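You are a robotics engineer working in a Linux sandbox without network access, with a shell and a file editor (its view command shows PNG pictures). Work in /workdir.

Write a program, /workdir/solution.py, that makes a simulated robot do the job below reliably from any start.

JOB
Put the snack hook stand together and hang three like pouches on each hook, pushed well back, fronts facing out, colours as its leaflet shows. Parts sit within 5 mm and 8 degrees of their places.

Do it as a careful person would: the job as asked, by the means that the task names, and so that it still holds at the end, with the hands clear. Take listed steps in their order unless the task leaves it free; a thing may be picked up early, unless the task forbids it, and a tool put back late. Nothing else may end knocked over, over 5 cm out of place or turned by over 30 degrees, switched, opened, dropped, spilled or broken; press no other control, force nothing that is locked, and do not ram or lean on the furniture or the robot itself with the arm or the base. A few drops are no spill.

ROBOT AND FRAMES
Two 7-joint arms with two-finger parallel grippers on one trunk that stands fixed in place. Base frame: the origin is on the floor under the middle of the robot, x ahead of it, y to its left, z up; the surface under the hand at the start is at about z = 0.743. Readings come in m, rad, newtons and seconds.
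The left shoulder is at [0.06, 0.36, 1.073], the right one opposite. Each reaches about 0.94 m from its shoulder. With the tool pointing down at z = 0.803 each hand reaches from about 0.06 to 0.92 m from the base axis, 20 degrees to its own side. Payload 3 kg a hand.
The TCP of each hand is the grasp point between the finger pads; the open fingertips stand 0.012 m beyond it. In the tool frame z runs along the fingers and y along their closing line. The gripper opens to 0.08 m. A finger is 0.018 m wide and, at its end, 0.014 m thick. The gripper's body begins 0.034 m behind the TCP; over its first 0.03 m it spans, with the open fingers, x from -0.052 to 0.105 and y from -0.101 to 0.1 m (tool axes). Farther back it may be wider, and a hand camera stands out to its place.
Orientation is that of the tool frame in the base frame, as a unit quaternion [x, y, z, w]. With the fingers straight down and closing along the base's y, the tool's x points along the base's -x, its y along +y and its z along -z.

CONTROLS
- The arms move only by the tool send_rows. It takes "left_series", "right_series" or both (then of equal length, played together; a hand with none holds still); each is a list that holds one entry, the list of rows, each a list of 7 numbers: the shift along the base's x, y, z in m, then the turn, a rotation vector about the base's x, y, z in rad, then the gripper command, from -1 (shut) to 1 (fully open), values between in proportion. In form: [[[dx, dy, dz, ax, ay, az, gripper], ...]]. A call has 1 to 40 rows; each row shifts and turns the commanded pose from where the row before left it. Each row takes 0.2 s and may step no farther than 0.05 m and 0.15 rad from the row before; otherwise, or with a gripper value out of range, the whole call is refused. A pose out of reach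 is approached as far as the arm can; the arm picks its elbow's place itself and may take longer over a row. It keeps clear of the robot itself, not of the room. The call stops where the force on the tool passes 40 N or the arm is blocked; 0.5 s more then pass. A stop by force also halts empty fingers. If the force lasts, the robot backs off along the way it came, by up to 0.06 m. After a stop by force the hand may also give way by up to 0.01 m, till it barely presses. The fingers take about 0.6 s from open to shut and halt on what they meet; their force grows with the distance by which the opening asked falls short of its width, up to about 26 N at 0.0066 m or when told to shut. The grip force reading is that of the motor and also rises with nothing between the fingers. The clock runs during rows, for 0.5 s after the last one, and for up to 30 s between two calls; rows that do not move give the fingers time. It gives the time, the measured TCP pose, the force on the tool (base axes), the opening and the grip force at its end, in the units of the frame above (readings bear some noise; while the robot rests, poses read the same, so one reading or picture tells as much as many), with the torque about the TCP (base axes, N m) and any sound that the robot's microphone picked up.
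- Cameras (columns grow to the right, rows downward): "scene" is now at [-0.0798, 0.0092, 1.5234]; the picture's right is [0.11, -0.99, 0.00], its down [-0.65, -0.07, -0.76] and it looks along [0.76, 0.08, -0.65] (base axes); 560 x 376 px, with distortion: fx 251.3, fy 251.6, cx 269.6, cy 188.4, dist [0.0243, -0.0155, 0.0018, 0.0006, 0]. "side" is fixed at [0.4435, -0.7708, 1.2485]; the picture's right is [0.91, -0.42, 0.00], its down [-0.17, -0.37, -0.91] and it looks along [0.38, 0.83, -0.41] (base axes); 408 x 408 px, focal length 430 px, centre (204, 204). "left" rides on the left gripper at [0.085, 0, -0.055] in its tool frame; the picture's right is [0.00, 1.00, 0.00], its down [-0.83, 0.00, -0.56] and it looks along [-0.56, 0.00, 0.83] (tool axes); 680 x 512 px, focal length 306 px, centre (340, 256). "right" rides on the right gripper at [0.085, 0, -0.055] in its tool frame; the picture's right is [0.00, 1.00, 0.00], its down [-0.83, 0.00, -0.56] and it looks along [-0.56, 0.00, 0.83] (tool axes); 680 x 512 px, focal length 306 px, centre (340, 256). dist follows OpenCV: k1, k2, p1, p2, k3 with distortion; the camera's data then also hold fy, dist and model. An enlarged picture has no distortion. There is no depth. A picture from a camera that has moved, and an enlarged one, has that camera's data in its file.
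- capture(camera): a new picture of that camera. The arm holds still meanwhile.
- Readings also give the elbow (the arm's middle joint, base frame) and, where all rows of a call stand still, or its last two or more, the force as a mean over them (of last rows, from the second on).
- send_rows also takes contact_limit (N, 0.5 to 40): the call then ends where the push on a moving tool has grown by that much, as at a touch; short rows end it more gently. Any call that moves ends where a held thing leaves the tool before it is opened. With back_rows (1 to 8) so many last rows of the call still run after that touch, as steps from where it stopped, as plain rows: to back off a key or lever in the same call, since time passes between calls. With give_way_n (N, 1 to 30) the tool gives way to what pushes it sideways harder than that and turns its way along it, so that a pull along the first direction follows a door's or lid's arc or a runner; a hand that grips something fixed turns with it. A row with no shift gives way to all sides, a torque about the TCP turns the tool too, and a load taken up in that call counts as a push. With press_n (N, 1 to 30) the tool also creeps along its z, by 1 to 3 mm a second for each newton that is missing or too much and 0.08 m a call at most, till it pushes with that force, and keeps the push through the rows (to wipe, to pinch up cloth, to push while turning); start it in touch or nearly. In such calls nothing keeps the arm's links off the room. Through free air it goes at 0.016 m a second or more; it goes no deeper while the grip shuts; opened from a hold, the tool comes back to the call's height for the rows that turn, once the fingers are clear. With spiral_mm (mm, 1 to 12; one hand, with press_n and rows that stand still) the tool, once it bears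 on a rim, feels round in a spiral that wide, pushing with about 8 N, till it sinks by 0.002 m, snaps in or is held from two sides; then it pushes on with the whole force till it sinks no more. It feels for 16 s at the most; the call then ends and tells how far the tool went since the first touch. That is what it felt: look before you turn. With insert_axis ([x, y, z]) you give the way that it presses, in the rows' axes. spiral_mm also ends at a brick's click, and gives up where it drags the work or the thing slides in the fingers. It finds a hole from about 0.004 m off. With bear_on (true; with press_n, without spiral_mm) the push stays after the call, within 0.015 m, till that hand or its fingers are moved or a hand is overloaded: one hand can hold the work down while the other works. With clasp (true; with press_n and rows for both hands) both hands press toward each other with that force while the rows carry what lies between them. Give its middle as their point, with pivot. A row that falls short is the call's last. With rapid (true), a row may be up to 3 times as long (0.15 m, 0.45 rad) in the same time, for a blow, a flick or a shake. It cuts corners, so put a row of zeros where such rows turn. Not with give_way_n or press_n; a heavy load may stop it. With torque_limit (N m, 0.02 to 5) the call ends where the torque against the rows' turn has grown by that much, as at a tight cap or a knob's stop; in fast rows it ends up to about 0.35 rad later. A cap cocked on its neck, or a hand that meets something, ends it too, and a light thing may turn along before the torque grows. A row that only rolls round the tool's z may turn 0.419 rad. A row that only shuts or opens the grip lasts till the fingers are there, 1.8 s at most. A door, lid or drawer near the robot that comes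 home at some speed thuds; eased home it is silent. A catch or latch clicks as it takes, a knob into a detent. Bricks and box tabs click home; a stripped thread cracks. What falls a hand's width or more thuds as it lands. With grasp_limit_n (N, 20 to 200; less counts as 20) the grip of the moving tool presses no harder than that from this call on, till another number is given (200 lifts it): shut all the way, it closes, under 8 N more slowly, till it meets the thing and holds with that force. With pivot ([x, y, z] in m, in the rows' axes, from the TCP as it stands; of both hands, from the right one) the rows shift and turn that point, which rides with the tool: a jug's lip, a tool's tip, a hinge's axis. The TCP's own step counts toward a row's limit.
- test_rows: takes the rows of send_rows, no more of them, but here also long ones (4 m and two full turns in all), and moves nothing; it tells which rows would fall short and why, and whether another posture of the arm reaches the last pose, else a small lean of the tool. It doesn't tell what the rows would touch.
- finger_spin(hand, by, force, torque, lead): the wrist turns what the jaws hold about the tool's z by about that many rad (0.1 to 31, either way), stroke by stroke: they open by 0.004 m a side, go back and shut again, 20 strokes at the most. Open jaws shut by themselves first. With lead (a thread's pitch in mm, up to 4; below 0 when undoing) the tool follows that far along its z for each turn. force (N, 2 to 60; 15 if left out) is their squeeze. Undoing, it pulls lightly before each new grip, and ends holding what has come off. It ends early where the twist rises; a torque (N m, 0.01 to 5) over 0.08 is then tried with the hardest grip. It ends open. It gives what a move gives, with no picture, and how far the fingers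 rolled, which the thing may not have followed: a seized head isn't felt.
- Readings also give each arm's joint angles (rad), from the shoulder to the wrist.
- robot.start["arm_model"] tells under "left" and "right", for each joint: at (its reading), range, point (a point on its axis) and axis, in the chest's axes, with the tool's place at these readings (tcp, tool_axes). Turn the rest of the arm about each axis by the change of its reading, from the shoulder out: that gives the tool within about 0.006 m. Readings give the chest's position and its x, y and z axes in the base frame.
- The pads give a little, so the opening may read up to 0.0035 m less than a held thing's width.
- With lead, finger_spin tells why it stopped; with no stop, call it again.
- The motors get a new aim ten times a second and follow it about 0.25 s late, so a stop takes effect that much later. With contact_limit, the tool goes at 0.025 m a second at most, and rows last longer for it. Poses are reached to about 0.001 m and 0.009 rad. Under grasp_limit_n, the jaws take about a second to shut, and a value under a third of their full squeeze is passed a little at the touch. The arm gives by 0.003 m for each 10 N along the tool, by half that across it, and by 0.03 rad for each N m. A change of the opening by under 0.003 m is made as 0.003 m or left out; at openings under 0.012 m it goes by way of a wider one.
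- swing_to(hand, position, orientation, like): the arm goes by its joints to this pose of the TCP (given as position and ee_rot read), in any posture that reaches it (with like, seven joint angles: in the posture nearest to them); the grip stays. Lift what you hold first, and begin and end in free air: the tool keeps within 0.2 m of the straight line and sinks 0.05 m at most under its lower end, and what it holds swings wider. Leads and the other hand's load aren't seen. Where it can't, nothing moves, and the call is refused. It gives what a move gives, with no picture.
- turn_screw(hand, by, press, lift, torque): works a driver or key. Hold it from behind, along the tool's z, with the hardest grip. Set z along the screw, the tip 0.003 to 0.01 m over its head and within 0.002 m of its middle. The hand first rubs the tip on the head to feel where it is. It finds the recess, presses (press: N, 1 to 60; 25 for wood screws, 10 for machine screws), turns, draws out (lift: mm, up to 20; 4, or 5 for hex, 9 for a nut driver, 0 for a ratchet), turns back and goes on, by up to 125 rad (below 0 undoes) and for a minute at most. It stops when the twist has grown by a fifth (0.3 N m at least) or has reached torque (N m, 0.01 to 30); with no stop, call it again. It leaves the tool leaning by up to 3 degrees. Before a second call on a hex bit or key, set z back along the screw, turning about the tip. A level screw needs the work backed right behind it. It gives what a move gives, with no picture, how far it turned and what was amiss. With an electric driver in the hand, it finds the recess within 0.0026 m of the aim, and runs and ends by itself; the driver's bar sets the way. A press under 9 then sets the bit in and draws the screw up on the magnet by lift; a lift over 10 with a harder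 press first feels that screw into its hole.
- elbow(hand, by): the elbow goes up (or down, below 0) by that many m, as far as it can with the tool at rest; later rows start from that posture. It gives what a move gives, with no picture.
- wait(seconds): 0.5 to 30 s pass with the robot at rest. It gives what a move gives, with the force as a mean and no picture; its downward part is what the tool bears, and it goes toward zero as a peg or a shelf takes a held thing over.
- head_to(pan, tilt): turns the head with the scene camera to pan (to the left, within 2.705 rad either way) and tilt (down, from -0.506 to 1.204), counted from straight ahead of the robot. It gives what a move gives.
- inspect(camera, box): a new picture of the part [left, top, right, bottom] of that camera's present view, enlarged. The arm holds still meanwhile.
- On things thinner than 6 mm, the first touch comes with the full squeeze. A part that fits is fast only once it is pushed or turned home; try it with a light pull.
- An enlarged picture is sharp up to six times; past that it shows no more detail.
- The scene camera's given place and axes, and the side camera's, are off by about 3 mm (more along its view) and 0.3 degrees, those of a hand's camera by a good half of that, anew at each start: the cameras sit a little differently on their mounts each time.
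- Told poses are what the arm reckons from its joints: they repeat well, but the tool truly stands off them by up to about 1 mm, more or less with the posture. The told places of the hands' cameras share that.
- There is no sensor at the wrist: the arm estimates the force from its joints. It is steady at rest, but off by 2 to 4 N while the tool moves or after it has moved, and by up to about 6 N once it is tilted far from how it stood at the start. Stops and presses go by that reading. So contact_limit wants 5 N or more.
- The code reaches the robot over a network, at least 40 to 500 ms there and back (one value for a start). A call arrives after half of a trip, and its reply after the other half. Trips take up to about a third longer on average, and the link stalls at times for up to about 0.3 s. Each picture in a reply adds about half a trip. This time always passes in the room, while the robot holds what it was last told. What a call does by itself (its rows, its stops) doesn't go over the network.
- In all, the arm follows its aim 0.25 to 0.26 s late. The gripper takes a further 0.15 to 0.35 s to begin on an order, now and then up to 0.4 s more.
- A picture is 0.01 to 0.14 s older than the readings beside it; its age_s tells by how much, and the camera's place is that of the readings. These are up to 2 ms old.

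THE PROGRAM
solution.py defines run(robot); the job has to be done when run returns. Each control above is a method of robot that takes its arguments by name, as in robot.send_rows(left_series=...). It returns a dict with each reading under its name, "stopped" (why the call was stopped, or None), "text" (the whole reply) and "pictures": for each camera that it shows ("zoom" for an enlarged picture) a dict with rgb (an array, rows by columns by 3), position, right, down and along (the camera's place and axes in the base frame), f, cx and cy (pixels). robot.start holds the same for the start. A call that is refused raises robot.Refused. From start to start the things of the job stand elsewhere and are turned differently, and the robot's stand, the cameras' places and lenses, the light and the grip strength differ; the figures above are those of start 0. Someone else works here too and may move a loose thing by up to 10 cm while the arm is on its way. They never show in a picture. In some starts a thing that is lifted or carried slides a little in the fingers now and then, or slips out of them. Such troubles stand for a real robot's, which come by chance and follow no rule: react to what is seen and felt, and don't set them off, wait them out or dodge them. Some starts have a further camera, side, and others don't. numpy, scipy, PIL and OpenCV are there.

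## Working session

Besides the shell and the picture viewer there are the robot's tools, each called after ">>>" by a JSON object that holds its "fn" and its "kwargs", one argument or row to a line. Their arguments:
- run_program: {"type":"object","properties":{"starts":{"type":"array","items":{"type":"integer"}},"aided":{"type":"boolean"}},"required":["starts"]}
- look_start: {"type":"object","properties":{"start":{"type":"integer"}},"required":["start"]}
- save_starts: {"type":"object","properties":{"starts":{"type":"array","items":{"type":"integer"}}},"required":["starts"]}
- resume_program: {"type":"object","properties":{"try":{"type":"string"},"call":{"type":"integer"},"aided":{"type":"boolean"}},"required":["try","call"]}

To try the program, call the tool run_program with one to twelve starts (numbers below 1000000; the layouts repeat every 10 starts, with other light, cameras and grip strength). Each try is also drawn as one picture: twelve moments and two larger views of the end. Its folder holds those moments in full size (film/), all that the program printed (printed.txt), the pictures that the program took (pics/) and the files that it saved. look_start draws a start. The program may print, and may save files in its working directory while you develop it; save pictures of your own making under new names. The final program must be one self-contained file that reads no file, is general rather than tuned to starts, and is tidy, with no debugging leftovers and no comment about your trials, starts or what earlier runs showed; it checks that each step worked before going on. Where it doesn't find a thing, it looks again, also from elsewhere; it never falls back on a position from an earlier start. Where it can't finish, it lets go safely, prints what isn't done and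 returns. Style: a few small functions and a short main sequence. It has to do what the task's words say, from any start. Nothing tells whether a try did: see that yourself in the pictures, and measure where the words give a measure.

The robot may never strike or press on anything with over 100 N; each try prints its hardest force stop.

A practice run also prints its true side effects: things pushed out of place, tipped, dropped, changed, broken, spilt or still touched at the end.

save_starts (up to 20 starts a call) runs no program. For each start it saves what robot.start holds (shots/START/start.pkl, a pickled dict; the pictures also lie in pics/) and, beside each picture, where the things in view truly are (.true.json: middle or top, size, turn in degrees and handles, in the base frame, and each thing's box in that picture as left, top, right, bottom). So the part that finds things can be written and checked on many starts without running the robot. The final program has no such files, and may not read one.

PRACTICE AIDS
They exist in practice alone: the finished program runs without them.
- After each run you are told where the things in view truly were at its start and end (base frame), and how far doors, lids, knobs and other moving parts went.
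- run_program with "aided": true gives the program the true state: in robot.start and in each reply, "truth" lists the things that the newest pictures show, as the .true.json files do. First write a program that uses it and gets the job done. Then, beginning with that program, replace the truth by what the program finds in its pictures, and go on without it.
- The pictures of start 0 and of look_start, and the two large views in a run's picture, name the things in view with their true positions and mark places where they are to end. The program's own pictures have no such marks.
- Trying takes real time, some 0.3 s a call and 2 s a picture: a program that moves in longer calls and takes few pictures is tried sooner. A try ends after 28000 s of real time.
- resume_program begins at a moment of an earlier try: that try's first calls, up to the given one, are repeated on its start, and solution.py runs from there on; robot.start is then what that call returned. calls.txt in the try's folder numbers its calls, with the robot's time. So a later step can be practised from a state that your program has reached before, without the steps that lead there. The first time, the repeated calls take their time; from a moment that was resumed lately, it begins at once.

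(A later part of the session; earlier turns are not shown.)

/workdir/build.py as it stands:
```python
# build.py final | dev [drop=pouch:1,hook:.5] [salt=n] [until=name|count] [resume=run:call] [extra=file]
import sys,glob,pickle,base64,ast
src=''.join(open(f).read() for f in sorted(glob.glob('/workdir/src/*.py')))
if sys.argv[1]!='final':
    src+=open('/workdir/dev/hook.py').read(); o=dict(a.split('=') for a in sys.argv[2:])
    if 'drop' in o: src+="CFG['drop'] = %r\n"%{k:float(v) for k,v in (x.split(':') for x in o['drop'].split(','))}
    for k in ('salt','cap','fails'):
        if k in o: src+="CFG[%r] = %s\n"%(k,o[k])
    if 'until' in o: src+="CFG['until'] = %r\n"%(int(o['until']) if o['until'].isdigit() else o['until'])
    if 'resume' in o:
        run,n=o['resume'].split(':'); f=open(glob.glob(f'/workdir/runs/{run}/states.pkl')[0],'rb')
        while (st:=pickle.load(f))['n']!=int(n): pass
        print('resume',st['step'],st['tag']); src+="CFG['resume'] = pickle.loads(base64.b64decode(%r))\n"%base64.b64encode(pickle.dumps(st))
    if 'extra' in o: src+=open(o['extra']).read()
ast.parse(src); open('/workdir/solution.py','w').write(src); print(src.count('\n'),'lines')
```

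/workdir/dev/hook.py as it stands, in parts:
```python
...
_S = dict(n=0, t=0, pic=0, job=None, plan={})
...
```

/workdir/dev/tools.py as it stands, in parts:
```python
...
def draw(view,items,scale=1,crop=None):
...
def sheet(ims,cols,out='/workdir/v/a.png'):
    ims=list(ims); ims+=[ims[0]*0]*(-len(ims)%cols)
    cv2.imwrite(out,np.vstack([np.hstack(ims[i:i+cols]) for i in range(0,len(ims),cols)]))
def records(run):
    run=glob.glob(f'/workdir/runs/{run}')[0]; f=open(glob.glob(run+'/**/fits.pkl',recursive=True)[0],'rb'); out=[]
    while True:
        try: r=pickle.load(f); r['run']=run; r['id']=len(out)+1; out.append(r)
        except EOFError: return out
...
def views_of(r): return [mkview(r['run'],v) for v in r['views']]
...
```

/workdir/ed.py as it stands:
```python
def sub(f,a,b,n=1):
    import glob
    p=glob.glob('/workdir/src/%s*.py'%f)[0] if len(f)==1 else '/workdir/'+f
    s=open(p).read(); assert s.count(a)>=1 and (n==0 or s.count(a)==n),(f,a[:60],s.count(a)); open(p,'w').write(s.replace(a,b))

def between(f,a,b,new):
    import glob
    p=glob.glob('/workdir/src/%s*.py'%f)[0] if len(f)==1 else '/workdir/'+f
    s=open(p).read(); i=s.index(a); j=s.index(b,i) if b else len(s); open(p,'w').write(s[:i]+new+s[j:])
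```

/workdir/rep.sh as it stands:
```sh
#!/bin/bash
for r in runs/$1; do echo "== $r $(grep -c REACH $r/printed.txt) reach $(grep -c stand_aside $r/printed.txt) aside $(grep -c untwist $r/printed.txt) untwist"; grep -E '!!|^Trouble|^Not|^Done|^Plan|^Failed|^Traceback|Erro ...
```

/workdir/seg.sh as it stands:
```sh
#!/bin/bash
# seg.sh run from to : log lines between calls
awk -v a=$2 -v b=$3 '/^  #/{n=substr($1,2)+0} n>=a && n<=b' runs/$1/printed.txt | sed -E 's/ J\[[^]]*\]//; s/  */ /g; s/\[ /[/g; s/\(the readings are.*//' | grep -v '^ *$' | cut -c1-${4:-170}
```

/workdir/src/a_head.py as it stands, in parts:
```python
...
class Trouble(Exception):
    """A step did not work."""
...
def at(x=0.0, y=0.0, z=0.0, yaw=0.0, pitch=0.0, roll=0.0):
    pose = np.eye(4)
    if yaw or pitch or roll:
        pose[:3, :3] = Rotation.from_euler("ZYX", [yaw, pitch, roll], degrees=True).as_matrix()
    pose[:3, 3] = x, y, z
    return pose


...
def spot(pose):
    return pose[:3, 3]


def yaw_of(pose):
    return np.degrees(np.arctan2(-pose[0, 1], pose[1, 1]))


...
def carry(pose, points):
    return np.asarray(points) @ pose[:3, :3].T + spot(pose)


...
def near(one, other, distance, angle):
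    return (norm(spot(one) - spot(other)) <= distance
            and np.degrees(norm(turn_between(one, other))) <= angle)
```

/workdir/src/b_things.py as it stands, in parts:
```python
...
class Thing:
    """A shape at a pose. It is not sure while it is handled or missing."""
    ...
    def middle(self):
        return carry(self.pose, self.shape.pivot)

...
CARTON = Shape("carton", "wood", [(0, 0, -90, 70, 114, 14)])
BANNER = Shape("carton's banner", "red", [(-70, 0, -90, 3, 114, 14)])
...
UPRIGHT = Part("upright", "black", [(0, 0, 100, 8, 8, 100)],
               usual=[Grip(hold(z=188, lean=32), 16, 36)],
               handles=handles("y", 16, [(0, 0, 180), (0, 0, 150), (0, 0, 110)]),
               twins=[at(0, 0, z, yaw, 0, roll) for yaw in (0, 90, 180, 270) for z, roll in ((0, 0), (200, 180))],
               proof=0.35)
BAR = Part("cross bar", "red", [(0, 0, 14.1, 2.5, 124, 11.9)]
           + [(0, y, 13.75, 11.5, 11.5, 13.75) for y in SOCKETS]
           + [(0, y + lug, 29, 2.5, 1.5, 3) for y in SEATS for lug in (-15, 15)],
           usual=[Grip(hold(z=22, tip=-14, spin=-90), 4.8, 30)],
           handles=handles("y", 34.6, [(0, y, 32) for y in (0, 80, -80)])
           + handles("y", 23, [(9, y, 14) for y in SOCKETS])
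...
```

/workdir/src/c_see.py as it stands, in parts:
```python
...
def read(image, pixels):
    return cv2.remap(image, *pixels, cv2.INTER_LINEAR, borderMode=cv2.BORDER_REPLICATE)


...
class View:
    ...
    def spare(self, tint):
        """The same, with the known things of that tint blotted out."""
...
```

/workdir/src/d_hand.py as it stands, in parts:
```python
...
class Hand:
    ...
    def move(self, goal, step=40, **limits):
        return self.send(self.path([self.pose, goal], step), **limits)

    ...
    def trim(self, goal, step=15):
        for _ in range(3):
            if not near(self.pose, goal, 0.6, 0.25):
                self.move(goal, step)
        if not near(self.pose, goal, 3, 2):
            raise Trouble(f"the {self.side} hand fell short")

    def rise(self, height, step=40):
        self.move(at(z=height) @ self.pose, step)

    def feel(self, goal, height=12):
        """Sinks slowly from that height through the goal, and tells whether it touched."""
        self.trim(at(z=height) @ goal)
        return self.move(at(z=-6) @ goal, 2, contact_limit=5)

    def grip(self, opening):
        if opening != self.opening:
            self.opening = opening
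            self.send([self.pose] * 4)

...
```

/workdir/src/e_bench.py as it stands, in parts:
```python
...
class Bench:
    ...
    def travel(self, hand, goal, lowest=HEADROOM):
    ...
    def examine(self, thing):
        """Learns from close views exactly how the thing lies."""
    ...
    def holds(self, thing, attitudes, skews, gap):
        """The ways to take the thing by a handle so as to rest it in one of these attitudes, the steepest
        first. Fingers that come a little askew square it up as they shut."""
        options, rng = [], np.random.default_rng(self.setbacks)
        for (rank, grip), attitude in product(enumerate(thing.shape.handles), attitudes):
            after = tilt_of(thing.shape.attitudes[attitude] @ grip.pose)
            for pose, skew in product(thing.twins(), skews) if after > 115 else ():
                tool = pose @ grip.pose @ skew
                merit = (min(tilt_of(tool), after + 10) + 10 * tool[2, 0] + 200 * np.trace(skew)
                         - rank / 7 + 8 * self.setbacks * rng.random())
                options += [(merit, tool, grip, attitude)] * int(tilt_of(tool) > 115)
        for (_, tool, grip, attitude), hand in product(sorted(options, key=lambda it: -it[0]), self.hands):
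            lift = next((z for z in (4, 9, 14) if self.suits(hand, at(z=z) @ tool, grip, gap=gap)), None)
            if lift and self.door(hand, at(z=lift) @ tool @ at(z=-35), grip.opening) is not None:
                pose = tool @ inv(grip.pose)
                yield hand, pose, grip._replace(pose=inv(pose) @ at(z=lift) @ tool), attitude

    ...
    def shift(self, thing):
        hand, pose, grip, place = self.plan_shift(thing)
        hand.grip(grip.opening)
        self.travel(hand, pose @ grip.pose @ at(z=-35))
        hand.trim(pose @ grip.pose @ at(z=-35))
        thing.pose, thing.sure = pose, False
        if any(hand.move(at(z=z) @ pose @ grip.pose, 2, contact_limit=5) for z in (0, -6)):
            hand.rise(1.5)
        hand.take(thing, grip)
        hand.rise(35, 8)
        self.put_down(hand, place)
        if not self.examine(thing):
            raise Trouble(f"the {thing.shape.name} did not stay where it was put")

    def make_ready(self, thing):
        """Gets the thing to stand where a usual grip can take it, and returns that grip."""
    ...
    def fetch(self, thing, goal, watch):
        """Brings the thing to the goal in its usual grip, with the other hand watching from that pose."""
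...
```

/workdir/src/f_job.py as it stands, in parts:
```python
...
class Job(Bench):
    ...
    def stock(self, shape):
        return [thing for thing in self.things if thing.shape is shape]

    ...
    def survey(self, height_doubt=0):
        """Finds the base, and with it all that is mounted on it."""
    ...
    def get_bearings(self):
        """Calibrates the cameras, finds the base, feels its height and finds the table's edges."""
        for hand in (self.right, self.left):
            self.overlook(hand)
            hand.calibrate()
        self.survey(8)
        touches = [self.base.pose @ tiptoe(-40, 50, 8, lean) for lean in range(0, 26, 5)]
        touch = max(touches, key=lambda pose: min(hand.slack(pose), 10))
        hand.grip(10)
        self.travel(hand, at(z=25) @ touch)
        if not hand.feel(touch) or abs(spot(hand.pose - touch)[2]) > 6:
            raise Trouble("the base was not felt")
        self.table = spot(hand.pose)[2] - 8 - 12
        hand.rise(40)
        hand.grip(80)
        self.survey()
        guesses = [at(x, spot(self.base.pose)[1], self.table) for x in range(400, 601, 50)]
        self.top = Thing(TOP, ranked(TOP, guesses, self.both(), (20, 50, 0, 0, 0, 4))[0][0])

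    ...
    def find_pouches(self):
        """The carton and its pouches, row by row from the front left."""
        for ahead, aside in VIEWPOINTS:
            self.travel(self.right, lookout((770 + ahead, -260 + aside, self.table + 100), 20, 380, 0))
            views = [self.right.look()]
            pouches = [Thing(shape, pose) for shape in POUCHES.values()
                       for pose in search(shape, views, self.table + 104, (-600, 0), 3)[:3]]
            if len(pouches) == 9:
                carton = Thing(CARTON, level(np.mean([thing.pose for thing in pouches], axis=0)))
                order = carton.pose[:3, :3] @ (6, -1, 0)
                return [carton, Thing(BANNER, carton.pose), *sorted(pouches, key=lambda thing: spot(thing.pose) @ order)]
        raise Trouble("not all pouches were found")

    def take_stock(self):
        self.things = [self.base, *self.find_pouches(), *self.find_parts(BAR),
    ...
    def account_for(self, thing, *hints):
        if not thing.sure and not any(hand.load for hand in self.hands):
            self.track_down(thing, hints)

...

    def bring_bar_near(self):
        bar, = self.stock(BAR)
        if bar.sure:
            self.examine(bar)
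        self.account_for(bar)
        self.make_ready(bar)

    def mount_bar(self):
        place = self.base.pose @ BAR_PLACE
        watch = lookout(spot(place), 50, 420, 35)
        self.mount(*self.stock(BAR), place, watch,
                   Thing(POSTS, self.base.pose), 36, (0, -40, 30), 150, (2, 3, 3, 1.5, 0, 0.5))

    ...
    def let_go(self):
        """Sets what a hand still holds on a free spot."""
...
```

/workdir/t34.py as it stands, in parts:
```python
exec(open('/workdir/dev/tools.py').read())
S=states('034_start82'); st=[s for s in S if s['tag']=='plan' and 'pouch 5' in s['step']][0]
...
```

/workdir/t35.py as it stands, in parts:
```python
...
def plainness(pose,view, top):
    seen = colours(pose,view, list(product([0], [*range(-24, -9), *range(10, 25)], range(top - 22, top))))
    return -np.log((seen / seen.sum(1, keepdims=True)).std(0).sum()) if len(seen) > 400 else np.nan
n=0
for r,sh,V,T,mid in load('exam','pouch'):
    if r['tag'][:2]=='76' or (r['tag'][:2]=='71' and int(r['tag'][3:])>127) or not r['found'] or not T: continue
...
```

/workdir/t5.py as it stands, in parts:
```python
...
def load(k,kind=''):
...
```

```bash
cd /workdir && python - <<'EOF'
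from ed import *
sub('c','''std(0).sum()) if len(seen) > 400 else np.nan

    if np.nansum([plainness(view, -72) - plainness(view, 8) for view in views]) > 2:''','''std(0).sum()) if len(seen) > 400 else 3

    if sum(plainness(view, -72) - plainness(view, 8) for view in views) > 1:''')
sub('e','''        if any(hand.move(at(z=z) @ pose @ grip.pose, 2, contact_limit=5) for z in (0, -6)):''',
'''        if any(hand.move(at(z=z) @ pose @ grip.pose, 2, contact_limit=limit) for z, limit in ((0, 7), (-10, 5))):''')
between('f','        self.travel(hand, at(z=25) @ touch)','        guesses = [at(x, spot(self.base','''        self.travel(hand, at(z=25) @ touch)
        felt, before = hand.feel(at(z=-9) @ touch, 20), self.base.pose
        self.table = spot(hand.pose)[2] - 8 - 12
        hand.rise(40)
        hand.grip(80)
        self.survey()
        if not (felt and near(before, self.base.pose, 25, 10)):
            raise Trouble("the base was not felt")
''')
between('f','            if len(pouches) == 9:','        raise Trouble("not all pouches','''            if len(pouches) == 9:
                yaw = np.median([yaw_of(thing.pose) for thing in pouches])
                carton = at(*np.mean([spot(thing.pose) for thing in pouches], axis=0), yaw)
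                pouches.sort(key=lambda thing: carry(inv(carton), spot(thing.pose)) @ (6, -1, 0))
                return [Thing(CARTON, carton), Thing(BANNER, carton),
                        *(Thing(thing.shape, at(*spot(thing.pose), yaw)) for thing in pouches)]
''')
between('f','    def bring_bar_near(self):','    def mount_bar','''    def rake_bar(self, bar):
        """Draws the cross bar nearer with the foot of the upright that is still to be mounted."""
        hand, rake, (x, y, _) = self.left, self.stock(UPRIGHT)[1], bar.middle()
        ground, foot = at(x, y, self.table, (yaw_of(bar.pose) + 90) % 180 - 90), at(45, 0, 10, pitch=-30)
        self.account_for(rake)
        self.fetch(rake, ground @ at(z=50) @ foot, self.right.pose)
        bar.sure = False
        for step in (at(), at(890 - x), at(905 - x, 0, 50)):
            hand.move(ground @ step @ foot @ hand.grasp, 5, contact_limit=8)

    def bring_bar_near(self):
        bar, = self.stock(BAR)
        if bar.sure and not self.left.load:
            self.examine(bar)
        self.account_for(bar)
        if norm(bar.middle() - self.left.shoulder) > 948 - 10 * self.setbacks:
            self.rake_bar(bar)
        else:
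            self.make_ready(bar)

''')
EOF
python build.py dev cap=2200 "until=the cross bar"
```

```text
1497 lines
```

>>> {"fn": "run_program", "kwargs": {
  "starts": [89,81],
  "aided": true
}}

```text
start 89: the program ran to its end; ended at 298 s after 170 calls; force stops 0; side effects: none; picture: runs/035_start89/film.png
truly, at the start (base frame, m): hook stand base middle [0.781, 0.002, 0.762], turned -98.0 degrees; square upright middle [0.688, 0.448, 0.855], turned -99.0 degrees; square upright middle [0.679, 0.388, 0.855], turned -99.0 degrees; cross bar middle [0.909, 0.331, 0.759], turned -99.0 degrees; display hook middle [0.756, 0.319, 0.776], turned -87.0 degrees; pea snack pouch middle [0.768, -0.332, 0.804], turned -113.0 degrees; pea snack pouch middle [0.788, -0.421, 0.804], turned -114.0 degrees; pea snack pouch middle [0.898, -0.309, 0.804], turned -113.0 degrees; display hook middle [0.758, 0.269, 0.776], turned -87.0 degrees; haw sweet pouch middle [0.738, -0.398, 0.804], turned -113.0 degrees; haw sweet pouch middle [0.847, -0.287, 0.804], turned -113.0 degrees; haw sweet pouch middle [0.868, -0.376, 0.804], turned -113.0 degrees; display hook middle [0.76, 0.219, 0.776], turned -87.0 degrees; peanut snack pouch middle [0.797, -0.265, 0.804], turned -113.0 degrees; peanut snack pouch middle [0.818, -0.354, 0.804], turned -113.0 degrees; peanut snack pouch middle [0.839, -0.443, 0.804], turned -114.0 degrees
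truly, at the end (base frame, m): hook stand base middle [0.726, 0.038, 0.762], turned -94.0 degrees; square upright middle [0.786, 0.169, 0.851], turned -94.0 degrees; square upright middle [0.766, -0.1, 0.851], turned -94.0 degrees; cross bar middle [0.776, 0.035, 0.943], turned 86.0 degrees; display hook middle [0.756, 0.319, 0.776], turned -87.0 degrees; pea snack pouch middle [0.768, -0.332, 0.804], turned -113.0 degrees; pea snack pouch middle [0.788, -0.421, 0.804], turned -114.0 degrees; pea snack pouch middle [0.898, -0.309, 0.804], turned -113.0 degrees; display hook middle [0.758, 0.269, 0.776], turned -87.0 degrees; haw sweet pouch middle [0.738, -0.398, 0.804], turned -113.0 degrees; haw sweet pouch middle [0.847, -0.287, 0.804], turned -113.0 degrees; haw sweet pouch middle [0.868, -0.376, 0.804], turned -113.0 degrees; display hook middle [0.76, 0.219, 0.776], turned -87.0 degrees; peanut snack pouch middle [0.797, -0.265, 0.804], turned -113.0 degrees; peanut snack pouch middle [0.818, -0.354, 0.804], turned -113.0 degrees; peanut snack pouch middle [0.839, -0.443, 0.804], turned -114.0 degrees

start 81: the program ran to its end; ended at 274 s after 167 calls; force stops 1, the hardest at 40 N; side effects: none; picture: runs/035_start81/film.png
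truly, at the start (base frame, m): hook stand base middle [0.783, 0.034, 0.767], turned -93.0 degrees; square upright middle [0.74, 0.528, 0.86], turned -64.0 degrees; square upright middle [0.767, 0.474, 0.86], turned -64.0 degrees; cross bar middle [0.923, 0.383, 0.764], turned -68.0 degrees; display hook middle [0.765, 0.353, 0.781], turned -121.0 degrees; pea snack pouch middle [0.746, -0.285, 0.809], turned -101.0 degrees; pea snack pouch middle [0.785, -0.367, 0.809], turned -101.0 degrees; pea snack pouch middle [0.868, -0.235, 0.809], turned -101.0 degrees; display hook middle [0.739, 0.31, 0.781], turned -121.0 degrees; haw sweet pouch middle [0.731, -0.356, 0.809], turned -101.0 degrees; haw sweet pouch middle [0.814, -0.224, 0.809], turned -101.0 degrees; haw sweet pouch middle [0.853, -0.307, 0.809], turned -101.0 degrees; display hook middle [0.713, 0.267, 0.781], turned -121.0 degrees; peanut snack pouch middle [0.76, -0.213, 0.809], turned -101.0 degrees; peanut snack pouch middle [0.799, -0.296, 0.809], turned -101.0 degrees; peanut snack pouch middle [0.839, -0.378, 0.809], turned -101.0 degrees
truly, at the end (base frame, m): hook stand base middle [0.69, 0.007, 0.767], turned -86.0 degrees; square upright middle [0.731, 0.145, 0.856], turned -86.0 degrees; square upright middle [0.748, -0.124, 0.856], turned -87.0 degrees; cross bar middle [0.74, 0.01, 0.948], turned 93.0 degrees; display hook middle [0.765, 0.353, 0.781], turned -121.0 degrees; pea snack pouch middle [0.746, -0.285, 0.809], turned -101.0 degrees; pea snack pouch middle [0.785, -0.367, 0.809], turned -101.0 degrees; pea snack pouch middle [0.868, -0.235, 0.809], turned -101.0 degrees; display hook middle [0.739, 0.31, 0.781], turned -121.0 degrees; haw sweet pouch middle [0.731, -0.356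, 0.809], turned -101.0 degrees; haw sweet pouch middle [0.814, -0.224, 0.809], turned -101.0 degrees; haw sweet pouch middle [0.853, -0.307, 0.809], turned -101.0 degrees; display hook middle [0.713, 0.267, 0.781], turned -121.0 degrees; peanut snack pouch middle [0.76, -0.213, 0.809], turned -101.0 degrees; peanut snack pouch middle [0.799, -0.296, 0.809], turned -101.0 degrees; peanut snack pouch middle [0.839, -0.378, 0.809], turned -101.0 degrees
```

```bash
cd /workdir && sed -i 's/register base 0.\[012\]"/register base|find_parts|thread hook|last_look"/' rep.sh && ./rep.sh '035*' 220; ./seg.sh 035_start81 6 20 200
```

```text
== runs/035_start81 0 reach 5 aside 0 untwist
Trouble with finding the base: the base was not felt
 #31 44s L attempt/get_bearings/feel n14 p[645. 55.3 768.7] F[0.1 -0.7 -0.3] w9.8 J[0.4 0.8 0.1 1.7 -0.1 0.6 0.6] STOP !!stopped in row 10 (left hand): the force on the tool passed its limit at 40 N 
FIT 25 pick upright 0.78 err[-4.7 -0.5 -0.2 1.1 0. 0. ] tilt 0 !!OFF
Plan #85 8s cross bar left w35 from [922. 383. 11.] tilt 0 tool 27 -> [620. 375.] yaw 0 tilt 0 tool 26
Not done: 12
== runs/035_start89 0 reach 6 aside 1 untwist
Plan #89 8s cross bar left w35 from [908. 332. 13.] tilt 0 tool 17 -> [780. 600.] yaw 89 tilt 0 tool 18
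Not done: 12
 #7 9s L attempt/get_bearings/grip n3 p[574.8 330. 1101.1] F[-0.2 0. -0.6] w9.1 
 #8 12s L attempt/get_bearings/travel n7 p[742.4 85.2 1029.2] F[-1.8 -0.4 -0.5] w9.1 
 #9 14s L attempt/get_bearings/travel n6 p[743.4 86.3 796.3] F[0. -0.6 -0.6] w9.1 
 #10 15s L get_bearings/feel/trim n1 p[742.5 85.3 783.8] F[-0.4 -0.6 -1.2] w9.1 
 #11 16s L get_bearings/feel/trim n1 p[742.6 85.7 782.6] F[-1.5 0.6 0.9] w9.1 
 #12 16s L get_bearings/feel/trim n1 p[742.6 85.7 783.8] F[-1.7 0.2 0.2] w9.1 
 #13 19s L attempt/get_bearings/feel n14 p[742.6 85.4 768.4] F[-1.2 -0.2 0.1] w9.1 STOP touch 
 #14 20s L attempt/get_bearings/rise n2 p[741.8 86.1 808.1] F[-1.5 0.1 0.2] w9.1 
 #15 23s L attempt/get_bearings/grip n3 p[742.1 86.1 808.3] F[-1.3 0. 0.1] w80.0 
 #16 25s L survey/overlook/travel n6 p[742.9 85.9 1033.6] F[1.2 -2.3 -1.2] w80.0 
 #17 27s L survey/overlook/travel n7 p[573.1 330.5 1106. ] F[-0.3 -0.5 -1.6] w80.0 
 #18 28s R survey/overlook/travel n1 p[573.8 -229.9 1107.1] F[-1. -0.4 -0.7] w80.0 
RANK 5 search base 0s 0.82 0.81 0.80 0.43 0.38 at [689.3 8.2 748.4 3.7 0. 0. ] err[-0.6 1.2 0.4 -0.3 0. 0. ] tilt 0
FIT 6 survey base 0.81 at [689.3 7.7 748.4 3.7 0. 0. ] d [-0. -0.5 0. -0. 0. 0. ] err[-0.6 0.7 0.4 -0.3 0. 0. ] tilt 0
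Trouble with finding the base: the base was not felt
Regroup #20
FIT 7 calibrate finger pad 0.79 at [576.3 -228. 1105.7 -179.9 -0.1 180. ] d [-2.5 1.9 1.4 -0. 0. -0. ] 
FIT 8 calibrate finger pad 0.74 at [571.9 331.1 1109.8 -179.9 0.1 -180. ] d [1.2 0.6 -3.8 -0. 0. 0. ] 
RANK 9 search base 0s 0.87 0.87 0.53 0.45 0.36 at [688.5 7.8 748.4 3.7 0. 0. ] err[-1.5 0.9 0.4 -0.3 0. 0. ] tilt 0
FIT 10 survey base 0.95 at [687.2 7.3 751.6 3.8 0. 0. ] d [-1.3 -0.4 3.2 0.1 0. 0. ] err[-2.7 0.5 3.6 -0.2 0. 0. ] tilt 0 !!OFF
```

```bash
cd /workdir && python - <<'EOF'
from ed import *
sub('d','return self.move(at(z=-6) @ goal, 2, contact_limit=5)','return self.move(at(z=-6) @ goal, 1.2, contact_limit=5)')
sub('e','''        if any(hand.move(at(z=z) @ pose @ grip.pose, 2, contact_limit=limit) for z, limit in ((0, 7), (-10, 5))):''',
'''        if hand.move(tool, 2, contact_limit=7) or hand.move(at(z=-10) @ tool, 1.2, contact_limit=5):''')
sub('e','''        hand.grip(grip.opening)
        self.travel(hand, pose @ grip.pose @ at(z=-35))
        hand.trim(pose @ grip.pose @ at(z=-35))
''','''        tool = pose @ grip.pose
        hand.grip(grip.opening)
        self.travel(hand, tool @ at(z=-35))
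        hand.trim(tool @ at(z=-35))
''')
EOF
cat > dev/x_rake.py <<'EOF'
_bbn = Job.bring_bar_near
def _bb(self):
    if not _S.get('pushed'):
        _S['pushed'] = 1; bar, = self.stock(BAR); self.examine(bar)
        hand, rake, (x, y, _) = self.left, self.stock(UPRIGHT)[1], bar.middle()
        ground, foot = at(x, y, self.table, (yaw_of(bar.pose) + 90) % 180 - 90), at(-25, 0, 10, pitch=-30)
        self.fetch(rake, ground @ at(z=50) @ foot, self.right.pose)
        for step in (at(), at(95), at(80, 0, 50)): hand.move(ground @ step @ foot @ hand.grasp, 5)
        self.travel(hand, at(z=60) @ rake.home @ hand.grasp); bar.pose = ground @ at(80) @ inv(ground) @ bar.pose
        self.let_go()
    _bbn(self)
Job.bring_bar_near = _bb
EOF
python build.py dev cap=2200 "until=the cross bar" extra=dev/x_rake.py
```

```text
1510 lines
```

>>> {"fn": "run_program", "kwargs": {
  "starts": [89,83,81,82],
  "aided": true
}}

```text
start 89: the program ran to its end; ended at 489 s after 244 calls; force stops 0; side effects: none; picture: runs/036_start89/film.png
truly, at the start (base frame, m): hook stand base middle [0.781, 0.002, 0.762], turned -98.0 degrees; square upright middle [0.688, 0.448, 0.855], turned -99.0 degrees; square upright middle [0.679, 0.388, 0.855], turned -99.0 degrees; cross bar middle [0.909, 0.331, 0.759], turned -99.0 degrees; display hook middle [0.756, 0.319, 0.776], turned -87.0 degrees; pea snack pouch middle [0.768, -0.332, 0.804], turned -113.0 degrees; pea snack pouch middle [0.788, -0.421, 0.804], turned -114.0 degrees; pea snack pouch middle [0.898, -0.309, 0.804], turned -113.0 degrees; display hook middle [0.758, 0.269, 0.776], turned -87.0 degrees; haw sweet pouch middle [0.738, -0.398, 0.804], turned -113.0 degrees; haw sweet pouch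 middle [0.847, -0.287, 0.804], turned -113.0 degrees; haw sweet pouch middle [0.868, -0.376, 0.804], turned -113.0 degrees; display hook middle [0.76, 0.219, 0.776], turned -87.0 degrees; peanut snack pouch middle [0.797, -0.265, 0.804], turned -113.0 degrees; peanut snack pouch middle [0.818, -0.354, 0.804], turned -113.0 degrees; peanut snack pouch middle [0.839, -0.443, 0.804], turned -114.0 degrees
truly, at the end (base frame, m): hook stand base middle [0.728, 0.038, 0.762], turned -94.0 degrees; square upright middle [0.788, 0.169, 0.851], turned -94.0 degrees; square upright middle [0.768, -0.101, 0.851], turned -94.0 degrees; cross bar middle [0.778, 0.034, 0.943], turned -94.0 degrees; display hook middle [0.756, 0.319, 0.776], turned -87.0 degrees; pea snack pouch middle [0.768, -0.332, 0.804], turned -113.0 degrees; pea snack pouch middle [0.788, -0.421, 0.804], turned -114.0 degrees; pea snack pouch middle [0.898, -0.309, 0.804], turned -113.0 degrees; display hook middle [0.758, 0.269, 0.776], turned -87.0 degrees; haw sweet pouch middle [0.738, -0.398, 0.804], turned -113.0 degrees; haw sweet pouch middle [0.847, -0.287, 0.804], turned -113.0 degrees; haw sweet pouch middle [0.868, -0.376, 0.804], turned -113.0 degrees; display hook middle [0.76, 0.219, 0.776], turned -87.0 degrees; peanut snack pouch middle [0.797, -0.265, 0.804], turned -113.0 degrees; peanut snack pouch middle [0.818, -0.354, 0.804], turned -113.0 degrees; peanut snack pouch middle [0.839, -0.443, 0.804], turned -114.0 degrees

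start 83: the program ran to its end; ended at 591 s after 318 calls; force stops 0; side effects: none; picture: runs/036_start83/film.png
truly, at the start (base frame, m): hook stand base middle [0.815, 0.141, 0.767], turned -82.0 degrees; square upright middle [0.657, 0.586, 0.86], turned -111.0 degrees; square upright middle [0.636, 0.53, 0.86], turned -111.0 degrees; cross bar middle [0.947, 0.402, 0.764], turned -101.0 degrees; display hook middle [0.579, 0.415, 0.781], turned -72.0 degrees; pea snack pouch middle [0.694, -0.189, 0.809], turned -73.0 degrees; pea snack pouch middle [0.768, -0.243, 0.809], turned -73.0 degrees; pea snack pouch middle [0.779, -0.087, 0.809], turned -73.0 degrees; display hook middle [0.594, 0.368, 0.781], turned -72.0 degrees; haw sweet pouch middle [0.715, -0.259, 0.809], turned -73.0 degrees; haw sweet pouch middle [0.726, -0.103, 0.809], turned -73.0 degrees; haw sweet pouch middle [0.8, -0.157, 0.809], turned -73.0 degrees; display hook middle [0.61, 0.32, 0.781], turned -72.0 degrees; peanut snack pouch middle [0.673, -0.119, 0.809], turned -73.0 degrees; peanut snack pouch middle [0.747, -0.173, 0.809], turned -73.0 degrees; peanut snack pouch middle [0.821, -0.227, 0.809], turned -73.0 degrees
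truly, at the end (base frame, m): hook stand base middle [0.713, 0.129, 0.767], turned -82.0 degrees; square upright middle [0.745, 0.267, 0.856], turned -82.0 degrees; square upright middle [0.781, 0.002, 0.856], turned -82.0 degrees; cross bar middle [0.906, 0.353, 0.764], turned -100.0 degrees; display hook middle [0.579, 0.415, 0.781], turned -72.0 degrees; pea snack pouch middle [0.694, -0.189, 0.809], turned -73.0 degrees; pea snack pouch middle [0.768, -0.243, 0.809], turned -73.0 degrees; pea snack pouch middle [0.779, -0.087, 0.809], turned -73.0 degrees; display hook middle [0.594, 0.368, 0.781], turned -72.0 degrees; haw sweet pouch middle [0.715, -0.259, 0.809], turned -73.0 degrees; haw sweet pouch middle [0.726, -0.103, 0.809], turned -73.0 degrees; haw sweet pouch middle [0.8, -0.157, 0.809], turned -73.0 degrees; display hook middle [0.61, 0.32, 0.781], turned -72.0 degrees; peanut snack pouch middle [0.673, -0.119, 0.809], turned -73.0 degrees; peanut snack pouch middle [0.747, -0.173, 0.809], turned -73.0 degrees; peanut snack pouch middle [0.821, -0.227, 0.809], turned -73.0 degrees

start 81: the program ran to its end; ended at 518 s after 247 calls; force stops 0; side effects: none; picture: runs/036_start81/film.png
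truly, at the start (base frame, m): hook stand base middle [0.783, 0.034, 0.767], turned -93.0 degrees; square upright middle [0.74, 0.528, 0.86], turned -64.0 degrees; square upright middle [0.767, 0.474, 0.86], turned -64.0 degrees; cross bar middle [0.923, 0.383, 0.764], turned -68.0 degrees; display hook middle [0.765, 0.353, 0.781], turned -121.0 degrees; pea snack pouch middle [0.746, -0.285, 0.809], turned -101.0 degrees; pea snack pouch middle [0.785, -0.367, 0.809], turned -101.0 degrees; pea snack pouch middle [0.868, -0.235, 0.809], turned -101.0 degrees; display hook middle [0.739, 0.31, 0.781], turned -121.0 degrees; haw sweet pouch middle [0.731, -0.356, 0.809], turned -101.0 degrees; haw sweet pouch middle [0.814, -0.224, 0.809], turned -101.0 degrees; haw sweet pouch middle [0.853, -0.307, 0.809], turned -101.0 degrees; display hook middle [0.713, 0.267, 0.781], turned -121.0 degrees; peanut snack pouch middle [0.76, -0.213, 0.809], turned -101.0 degrees; peanut snack pouch middle [0.799, -0.296, 0.809], turned -101.0 degrees; peanut snack pouch middle [0.839, -0.378, 0.809], turned -101.0 degrees
truly, at the end (base frame, m): hook stand base middle [0.737, 0.054, 0.767], turned -93.0 degrees; square upright middle [0.793, 0.187, 0.856], turned -93.0 degrees; square upright middle [0.781, -0.083, 0.856], turned -93.0 degrees; cross bar middle [0.787, 0.052, 0.948], turned -93.0 degrees; display hook middle [0.765, 0.353, 0.781], turned -121.0 degrees; pea snack pouch middle [0.746, -0.285, 0.809], turned -101.0 degrees; pea snack pouch middle [0.785, -0.367, 0.809], turned -101.0 degrees; pea snack pouch middle [0.868, -0.235, 0.809], turned -101.0 degrees; display hook middle [0.739, 0.31, 0.781], turned -121.0 degrees; haw sweet pouch middle [0.731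, -0.356, 0.809], turned -101.0 degrees; haw sweet pouch middle [0.814, -0.224, 0.809], turned -101.0 degrees; haw sweet pouch middle [0.853, -0.307, 0.809], turned -101.0 degrees; display hook middle [0.713, 0.267, 0.781], turned -121.0 degrees; peanut snack pouch middle [0.76, -0.213, 0.809], turned -101.0 degrees; peanut snack pouch middle [0.799, -0.296, 0.809], turned -101.0 degrees; peanut snack pouch middle [0.839, -0.378, 0.809], turned -101.0 degrees

start 82: the program ran to its end; ended at 456 s after 214 calls; force stops 0; side effects: none; picture: runs/036_start82/film.png
truly, at the start (base frame, m): hook stand base middle [0.719, 0.016, 0.763], turned -89.0 degrees; square upright middle [0.813, 0.467, 0.856], turned -110.0 degrees; square upright middle [0.792, 0.41, 0.856], turned -110.0 degrees; cross bar middle [0.918, 0.356, 0.76], turned -84.0 degrees; display hook middle [0.751, 0.322, 0.777], turned -100.0 degrees; pea snack pouch middle [0.769, -0.284, 0.805], turned -115.0 degrees; pea snack pouch middle [0.787, -0.374, 0.805], turned -115.0 degrees; pea snack pouch middle [0.899, -0.265, 0.805], turned -115.0 degrees; display hook middle [0.743, 0.273, 0.777], turned -100.0 degrees; haw sweet pouch middle [0.738, -0.35, 0.805], turned -115.0 degrees; haw sweet pouch middle [0.849, -0.241, 0.805], turned -115.0 degrees; haw sweet pouch middle [0.868, -0.331, 0.805], turned -115.0 degrees; display hook middle [0.735, 0.224, 0.777], turned -100.0 degrees; peanut snack pouch middle [0.799, -0.218, 0.805], turned -115.0 degrees; peanut snack pouch middle [0.818, -0.307, 0.805], turned -115.0 degrees; peanut snack pouch middle [0.837, -0.397, 0.805], turned -115.0 degrees
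truly, at the end (base frame, m): hook stand base middle [0.719, 0.016, 0.763], turned -89.0 degrees; square upright middle [0.768, 0.151, 0.852], turned -90.0 degrees; square upright middle [0.771, -0.119, 0.852], turned -90.0 degrees; cross bar middle [0.77, 0.016, 0.944], turned 90.0 degrees; display hook middle [0.751, 0.322, 0.777], turned -100.0 degrees; pea snack pouch middle [0.769, -0.284, 0.805], turned -115.0 degrees; pea snack pouch middle [0.787, -0.374, 0.805], turned -115.0 degrees; pea snack pouch middle [0.899, -0.265, 0.805], turned -115.0 degrees; display hook middle [0.743, 0.273, 0.777], turned -100.0 degrees; haw sweet pouch middle [0.738, -0.35, 0.805], turned -115.0 degrees; haw sweet pouch middle [0.849, -0.241, 0.805], turned -115.0 degrees; haw sweet pouch middle [0.868, -0.331, 0.805], turned -115.0 degrees; display hook middle [0.735, 0.224, 0.777], turned -100.0 degrees; peanut snack pouch middle [0.799, -0.218, 0.805], turned -115.0 degrees; peanut snack pouch middle [0.818, -0.307, 0.805], turned -115.0 degrees; peanut snack pouch middle [0.837, -0.397, 0.805], turned -115.0 degrees
```

```bash
cd /workdir && ./rep.sh '036*' 170; grep -h "rake_bar n" runs/036_start8[13]/printed.txt | sed -E 's/ J\[[^]]*\]//; s/  */ /g'
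```

```text
== runs/036_start81 0 reach 5 aside 0 untwist
RANK 38 sightings upright 2s 0.53 0.49 0.44 0.32 0.32 err[1.1 -0.5 -0.7 9.7 -1.1 -0.3] tilt 0 !!OFF
RANK 39 sightings upright 4s 0.53 0.53 0.53 0.52 0.51 errc[-188.4 294.7 -82.2] tilt 60/0 yaw 178/0 !!OFF
RANK 40 sightings upright 1s 0.37 0.32 0.29 0.28 0.28 errc[-226.8 398.5 -151.2] tilt 33/0 yaw -92/0 !!OFF
RANK 41 sightings upright 2s 0.27 0.25 0.25 0.24 0.24 errc[-250.8 267.9 -44.4] tilt 127/0 yaw -179/0 !!OFF
RANK 42 sightings upright 2s 0.34 0.32 0.31 0.30 0.28 errc[-251.1 268.5 -45.1] tilt 52/0 yaw -91/0 !!OFF
RANK 43 sightings upright 1s 0.42 0.33 0.32 0.32 0.26 err[0.5 -1. -1.1 7.8 0.6 0.4] tilt 0 !!OFF
RANK 44 sightings upright 1s 0.42 0.42 0.42 0.41 0.34 err[0.5 -1.1 -1.6 6.3 -0.4 0.4] tilt 0 !!OFF
RANK 45 sightings upright 1s 0.42 0.42 0.42 0.41 0.34 err[0.5 -1.1 -1.6 6.2 -0.4 0.4] tilt 0 !!OFF
FIT 49 seat upright 0.90 err[-0.2 0.2 2.4 -0.3 -5.6 -0.3] tilt 6 !!OFF
Plan #192 10s cross bar left w35 from [936. 387. 14.] tilt 1 tool 19 -> [780. 600.] yaw 89 tilt 0 tool 18
Not done: 12
== runs/036_start82 0 reach 7 aside 2 untwist
Plan #159 11s cross bar left w35 from [927. 357. 13.] tilt 0 tool 26 -> [700. 450.] yaw -29 tilt 0 tool 26
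Not done: 12
== runs/036_start83 3 reach 10 aside 1 untwist
FIT 53 seat upright 0.94 err[-0.3 -0.6 3.6 -0.5 -7.1 0. ] tilt 7 !!OFF
Plan #213 10s cross bar left w35 from [945. 404. 12.] tilt 0 tool 44 -> [780. 525.] yaw 180 tilt 0 tool 45
Trouble with the cross bar: the grasp missed the cross bar
RANK 64 sightings cross bar 2s 0.80 0.79 0.45 0.44 0.41 errc[-0.3 0. -3.3] tilt 177/0 yaw 170/-9 !!OFF
Plan #245 9s cross bar left w35 from [905. 353. 13.] tilt 0 tool 17 -> [780. 375.] yaw 29 tilt 0 tool 18
 #252 447s L fetch/make_ready/shift n18 p[904. 357.9 829.6] F[-0.9 -2.2 2.5] w56.8 J[-0.2 1.2 0.4 0.9 -0.5 0.7 -3.1] STOP !!stopped in row 9 (left hand): the arm was bloc
Trouble with the cross bar: the grasp missed the cross bar
Plan #277 10s cross bar left w35 from [905. 353. 13.] tilt 0 tool 17 -> [780. 450.] yaw 0 tilt 0 tool 18
 #284 518s L fetch/make_ready/shift n18 p[906. 359.6 823.6] F[-0.1 -0.9 1.2] w56.8 J[-0.3 1.3 0.6 0.9 -0.6 0.8 -3.1] STOP !!stopped in row 11 (left hand): the arm was blo
Trouble with the cross bar: the grasp missed the cross bar
Plan #309 8s cross bar left w35 from [905. 353. 13.] tilt 0 tool 17 -> [780. 375.] yaw 29 tilt 0 tool 18
 #316 588s L fetch/make_ready/shift n18 p[906.5 360.7 821.4] F[0.1 -3.3 1. ] w56.8 J[-0.3 1.3 0.7 0.9 -0.8 0.8 -3.1] STOP !!stopped in row 12 (left hand): the arm was blo
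Trouble with the cross bar: the grasp missed the cross bar
Failed the cross bar
Not done: time cap
== runs/036_start89 0 reach 6 aside 1 untwist
RANK 38 sightings upright 2s 0.71 0.70 0.44 0.43 0.42 err[-0.3 1.2 -0. 6.8 -0.6 0.3] tilt 0 !!OFF
RANK 39 sightings upright 7s 0.71 0.70 0.70 0.70 0.70 err[-0.3 1.3 -0. 7.4 -0.7 0.4] tilt 0 !!OFF
Plan #185 10s cross bar left w35 from [927. 330. 13.] tilt 0 tool 26 -> [780. 525.] yaw -89 tilt 0 tool 27
Not done: 12
 #158 330s L _bb/bring_bar_near/rake_bar n10 p[948.3 391. 921.3] F[-0.3 0.4 3. ] w16.0 
 #159 335s L _bb/bring_bar_near/rake_bar n21 p[853.6 354.8 921.4] F[-0.2 -0.3 2.7] w16.0 
 #160 338s L _bb/bring_bar_near/rake_bar n11 p[867.1 360.7 970.7] F[-0.3 -1.9 1. ] w16.0 
 #176 281s L _bb/bring_bar_near/rake_bar n10 p[973.9 398.1 922. ] F[-1.4 -4. 3. ] w16.0 
 #177 287s L _bb/bring_bar_near/rake_bar n27 p[844.1 422.4 922.3] F[ 0.5 -5.5 3.8] w16.0 
 #178 290s L _bb/bring_bar_near/rake_bar n11 p[858.2 419.8 971.6] F[-2.3 -5.1 3.8] w16.0 
```

```bash
cd /workdir && awk '/^  #/{n=substr($1,2)+0} n>=213 && n<=254' runs/036_start83/printed.txt | grep -E "shift|take|REACH" | sed -E 's/  */ /g; s/make_ready.shift.//' | cut -c1-200; grep REACH runs/036_start83/printed.txt | sed -E 's/  */ /g' | cut -c1-300; python - <<'EOF'
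exec(open('/workdir/dev/tools.py').read())
st=pickle.load(open('shots/0/start.pkl','rb'))
for s in('left','right'):
    m=st['arm_model'][s]; print([j['range'] for j in m['joints']] if 'joints' in m else m.keys())
R=records('036_start81'); ims=[]
for i in (39,45):
    r=R[i-1]
    for v in views_of(r)[:2]:
        ims.append(cv2.resize(draw(v,[(UPRIGHT,r['found'][0][0],(0,255,0))]),(340,256),interpolation=cv2.INTER_AREA)); ims.append(cv2.resize(np.uint8(255*v.spare('black'))[...,None].repeat(3,2),(340,256)))
sheet(ims,4)
EOF
```

```text
 #214 358s L grip n3 p[ 519.4 520.6 1108.9] F[-0.8 -2.3 -1. ] w56.8 J[-0.3 -0.2 -0. 2.2 -0. 1.1 -0.3] 
 #215 365s L travel n29 p[ 919.5 406.9 1033.1] F[-0.3 -2.5 3.5] w56.8 J[-0.3 0.8 0.4 1.3 -0.1 0.3 -3.4] 
 #216 367s L travel n5 p[921.1 408.8 819. ] F[-1.3 -3.7 3.2] w56.8 J[-0.3 1.2 0.4 1.1 -0.3 0.1 -3.3] 
 #217 369s L trim n1 p[920.3 408.6 817.6] F[ 0.5 -5.6 3. ] w56.8 J[-0.3 1.2 0.4 1.1 -0.3 0.1 -3.3] 
 #218 369s L trim n1 p[920.6 407.8 817.6] F[-0.1 -4.8 2.8] w56.8 J[-0.3 1.2 0.4 1.1 -0.3 0.1 -3.3] 
 #219 370s L trim n1 p[920.6 408.6 818.4] F[-1.1 -5.1 2.8] w56.8 J[-0.3 1.2 0.4 1.2 -0.3 0.1 -3.3] 
 #220 374s L fetch/n18 p[943.8 404.7 793.4] F[-1.4 -4.4 1.1] w56.8 J[-0.3 1.4 0.4 0.9 -0.3 0.2 -3.4] 
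 #221 377s L fetch/n9 p[944.8 404.1 783.8] F[-1.6 -4.8 2.1] w56.8 J[-0.3 1.5 0.4 0.8 -0.3 0.2 -3.4] 
 #222 379s L shift/take/grip n3 p[944.8 404.3 783.8] F[-1.7 -4.8 2.2] w0.0 J[-0.3 1.5 0.4 0.8 -0.3 0.2 -3.4] 
 #243 431s L _plan_shift/plan_shift/stand_aside n6 p[ 519.9 520. 1108.4] F[ 1.1 -1.3 0.8] w80.0 J[-0.5 -0.2 0.2 2.2 0. 1.1 -0.4] 
 #244 433s R _plan_shift/plan_shift/stand_aside n7 p[ 519.5 -521.5 1109.4] F[ 0.2 1.5 -1.1] w80.0 J[-0.2 -0.2 -0.2 2.2 -0. 1.1 -0.3] 
 #246 435s L grip n3 p[ 520.2 519.9 1108.7] F[ 2. -1.5 -0.2] w56.8 J[-0.5 -0.2 0.2 2.2 0. 1.1 -0.4] 
 #247 441s L travel n25 p[ 895.6 354.7 1033.1] F[-2.9 -0.9 1. ] w56.8 J[-0.3 0.9 0.5 0.9 -0.4 1.1 -3.2] 
 #248 442s L travel n5 p[894.9 354.3 829.4] F[ 1.6 -3. 1.5] w56.8 J[-0.3 1.2 0.4 1. -0.5 0.7 -3.1] 
 #249 443s L trim n1 p[895.4 356. 827.6] F[ 0.3 -3. 1.1] w56.8 J[-0.2 1.2 0.4 1. -0.5 0.8 -3.1] 
 #250 444s L trim n1 p[895.3 356.1 827.2] F[ 0.2 -3.1 1. ] w56.8 J[-0.2 1.2 0.4 1. -0.5 0.8 -3.1] 
 #251 445s L trim n1 p[894.1 354.7 827.5] F[ 0.4 -1.9 0. ] w56.8 J[-0.3 1.2 0.4 1. -0.5 0.7 -3.1] 
 #252 447s L fetch/n18 p[904. 357.9 829.6] F[-0.9 -2.2 2.5] w56.8 J[-0.2 1.2 0.4 0.9 -0.5 0.7 -3.1] STOP !!stopped in row 9 (left hand): the arm was blocked (forearm on something outside); the command
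 #253 448s L rise n1 p[903.6 357.9 829.3] F[-0.7 -2.3 2.3] w56.8 J[-0.2 1.2 0.4 0.9 -0.5 0.7 -3.1] 
 #254 450s L shift/take/grip n3 p[903.7 357.5 829.7] F[-1.5 -2.6 2.1] w0.0 J[-0.2 1.2 0.4 0.9 -0.5 0.7 -3.1] 
 #180 295s R mount/fetch/travel n6 p[ 618.8 53.6 1036.6] F[-0.6 0.7 -0.6] w80.0 J[ 0.4 0.4 0.3 1.8 -0. 0.8 -0.3] !!REACH row 6 (row 6: the arm would meet the other arm; short by 0.031 m and 0.0 rad)
 #181 297s R mount/fetch/travel n1 p[ 618.7 54.6 1036.9] F[-1.1 0.9 0. ] w80.0 J[ 0.4 0.4 0.3 1.8 -0. 0.8 -0.3] !!REACH row 1 (row 1: the arm would meet the other arm; short by 0.03 m and 0.0 rad)
 #182 297s R mount/fetch/travel n1 p[ 618.7 54.6 1036.8] F[-0.8 0.8 0.1] w80.0 J[ 0.4 0.4 0.3 1.8 -0. 0.8 -0.3] !!REACH row 1 (row 1: the arm would meet the other arm; short by 0.03 m and 0.0 rad)
dict_keys(['at', 'range', 'point', 'axis', 'slides', 'tcp', 'tool_axes'])
dict_keys(['at', 'range', 'point', 'axis', 'slides', 'tcp', 'tool_axes'])
```

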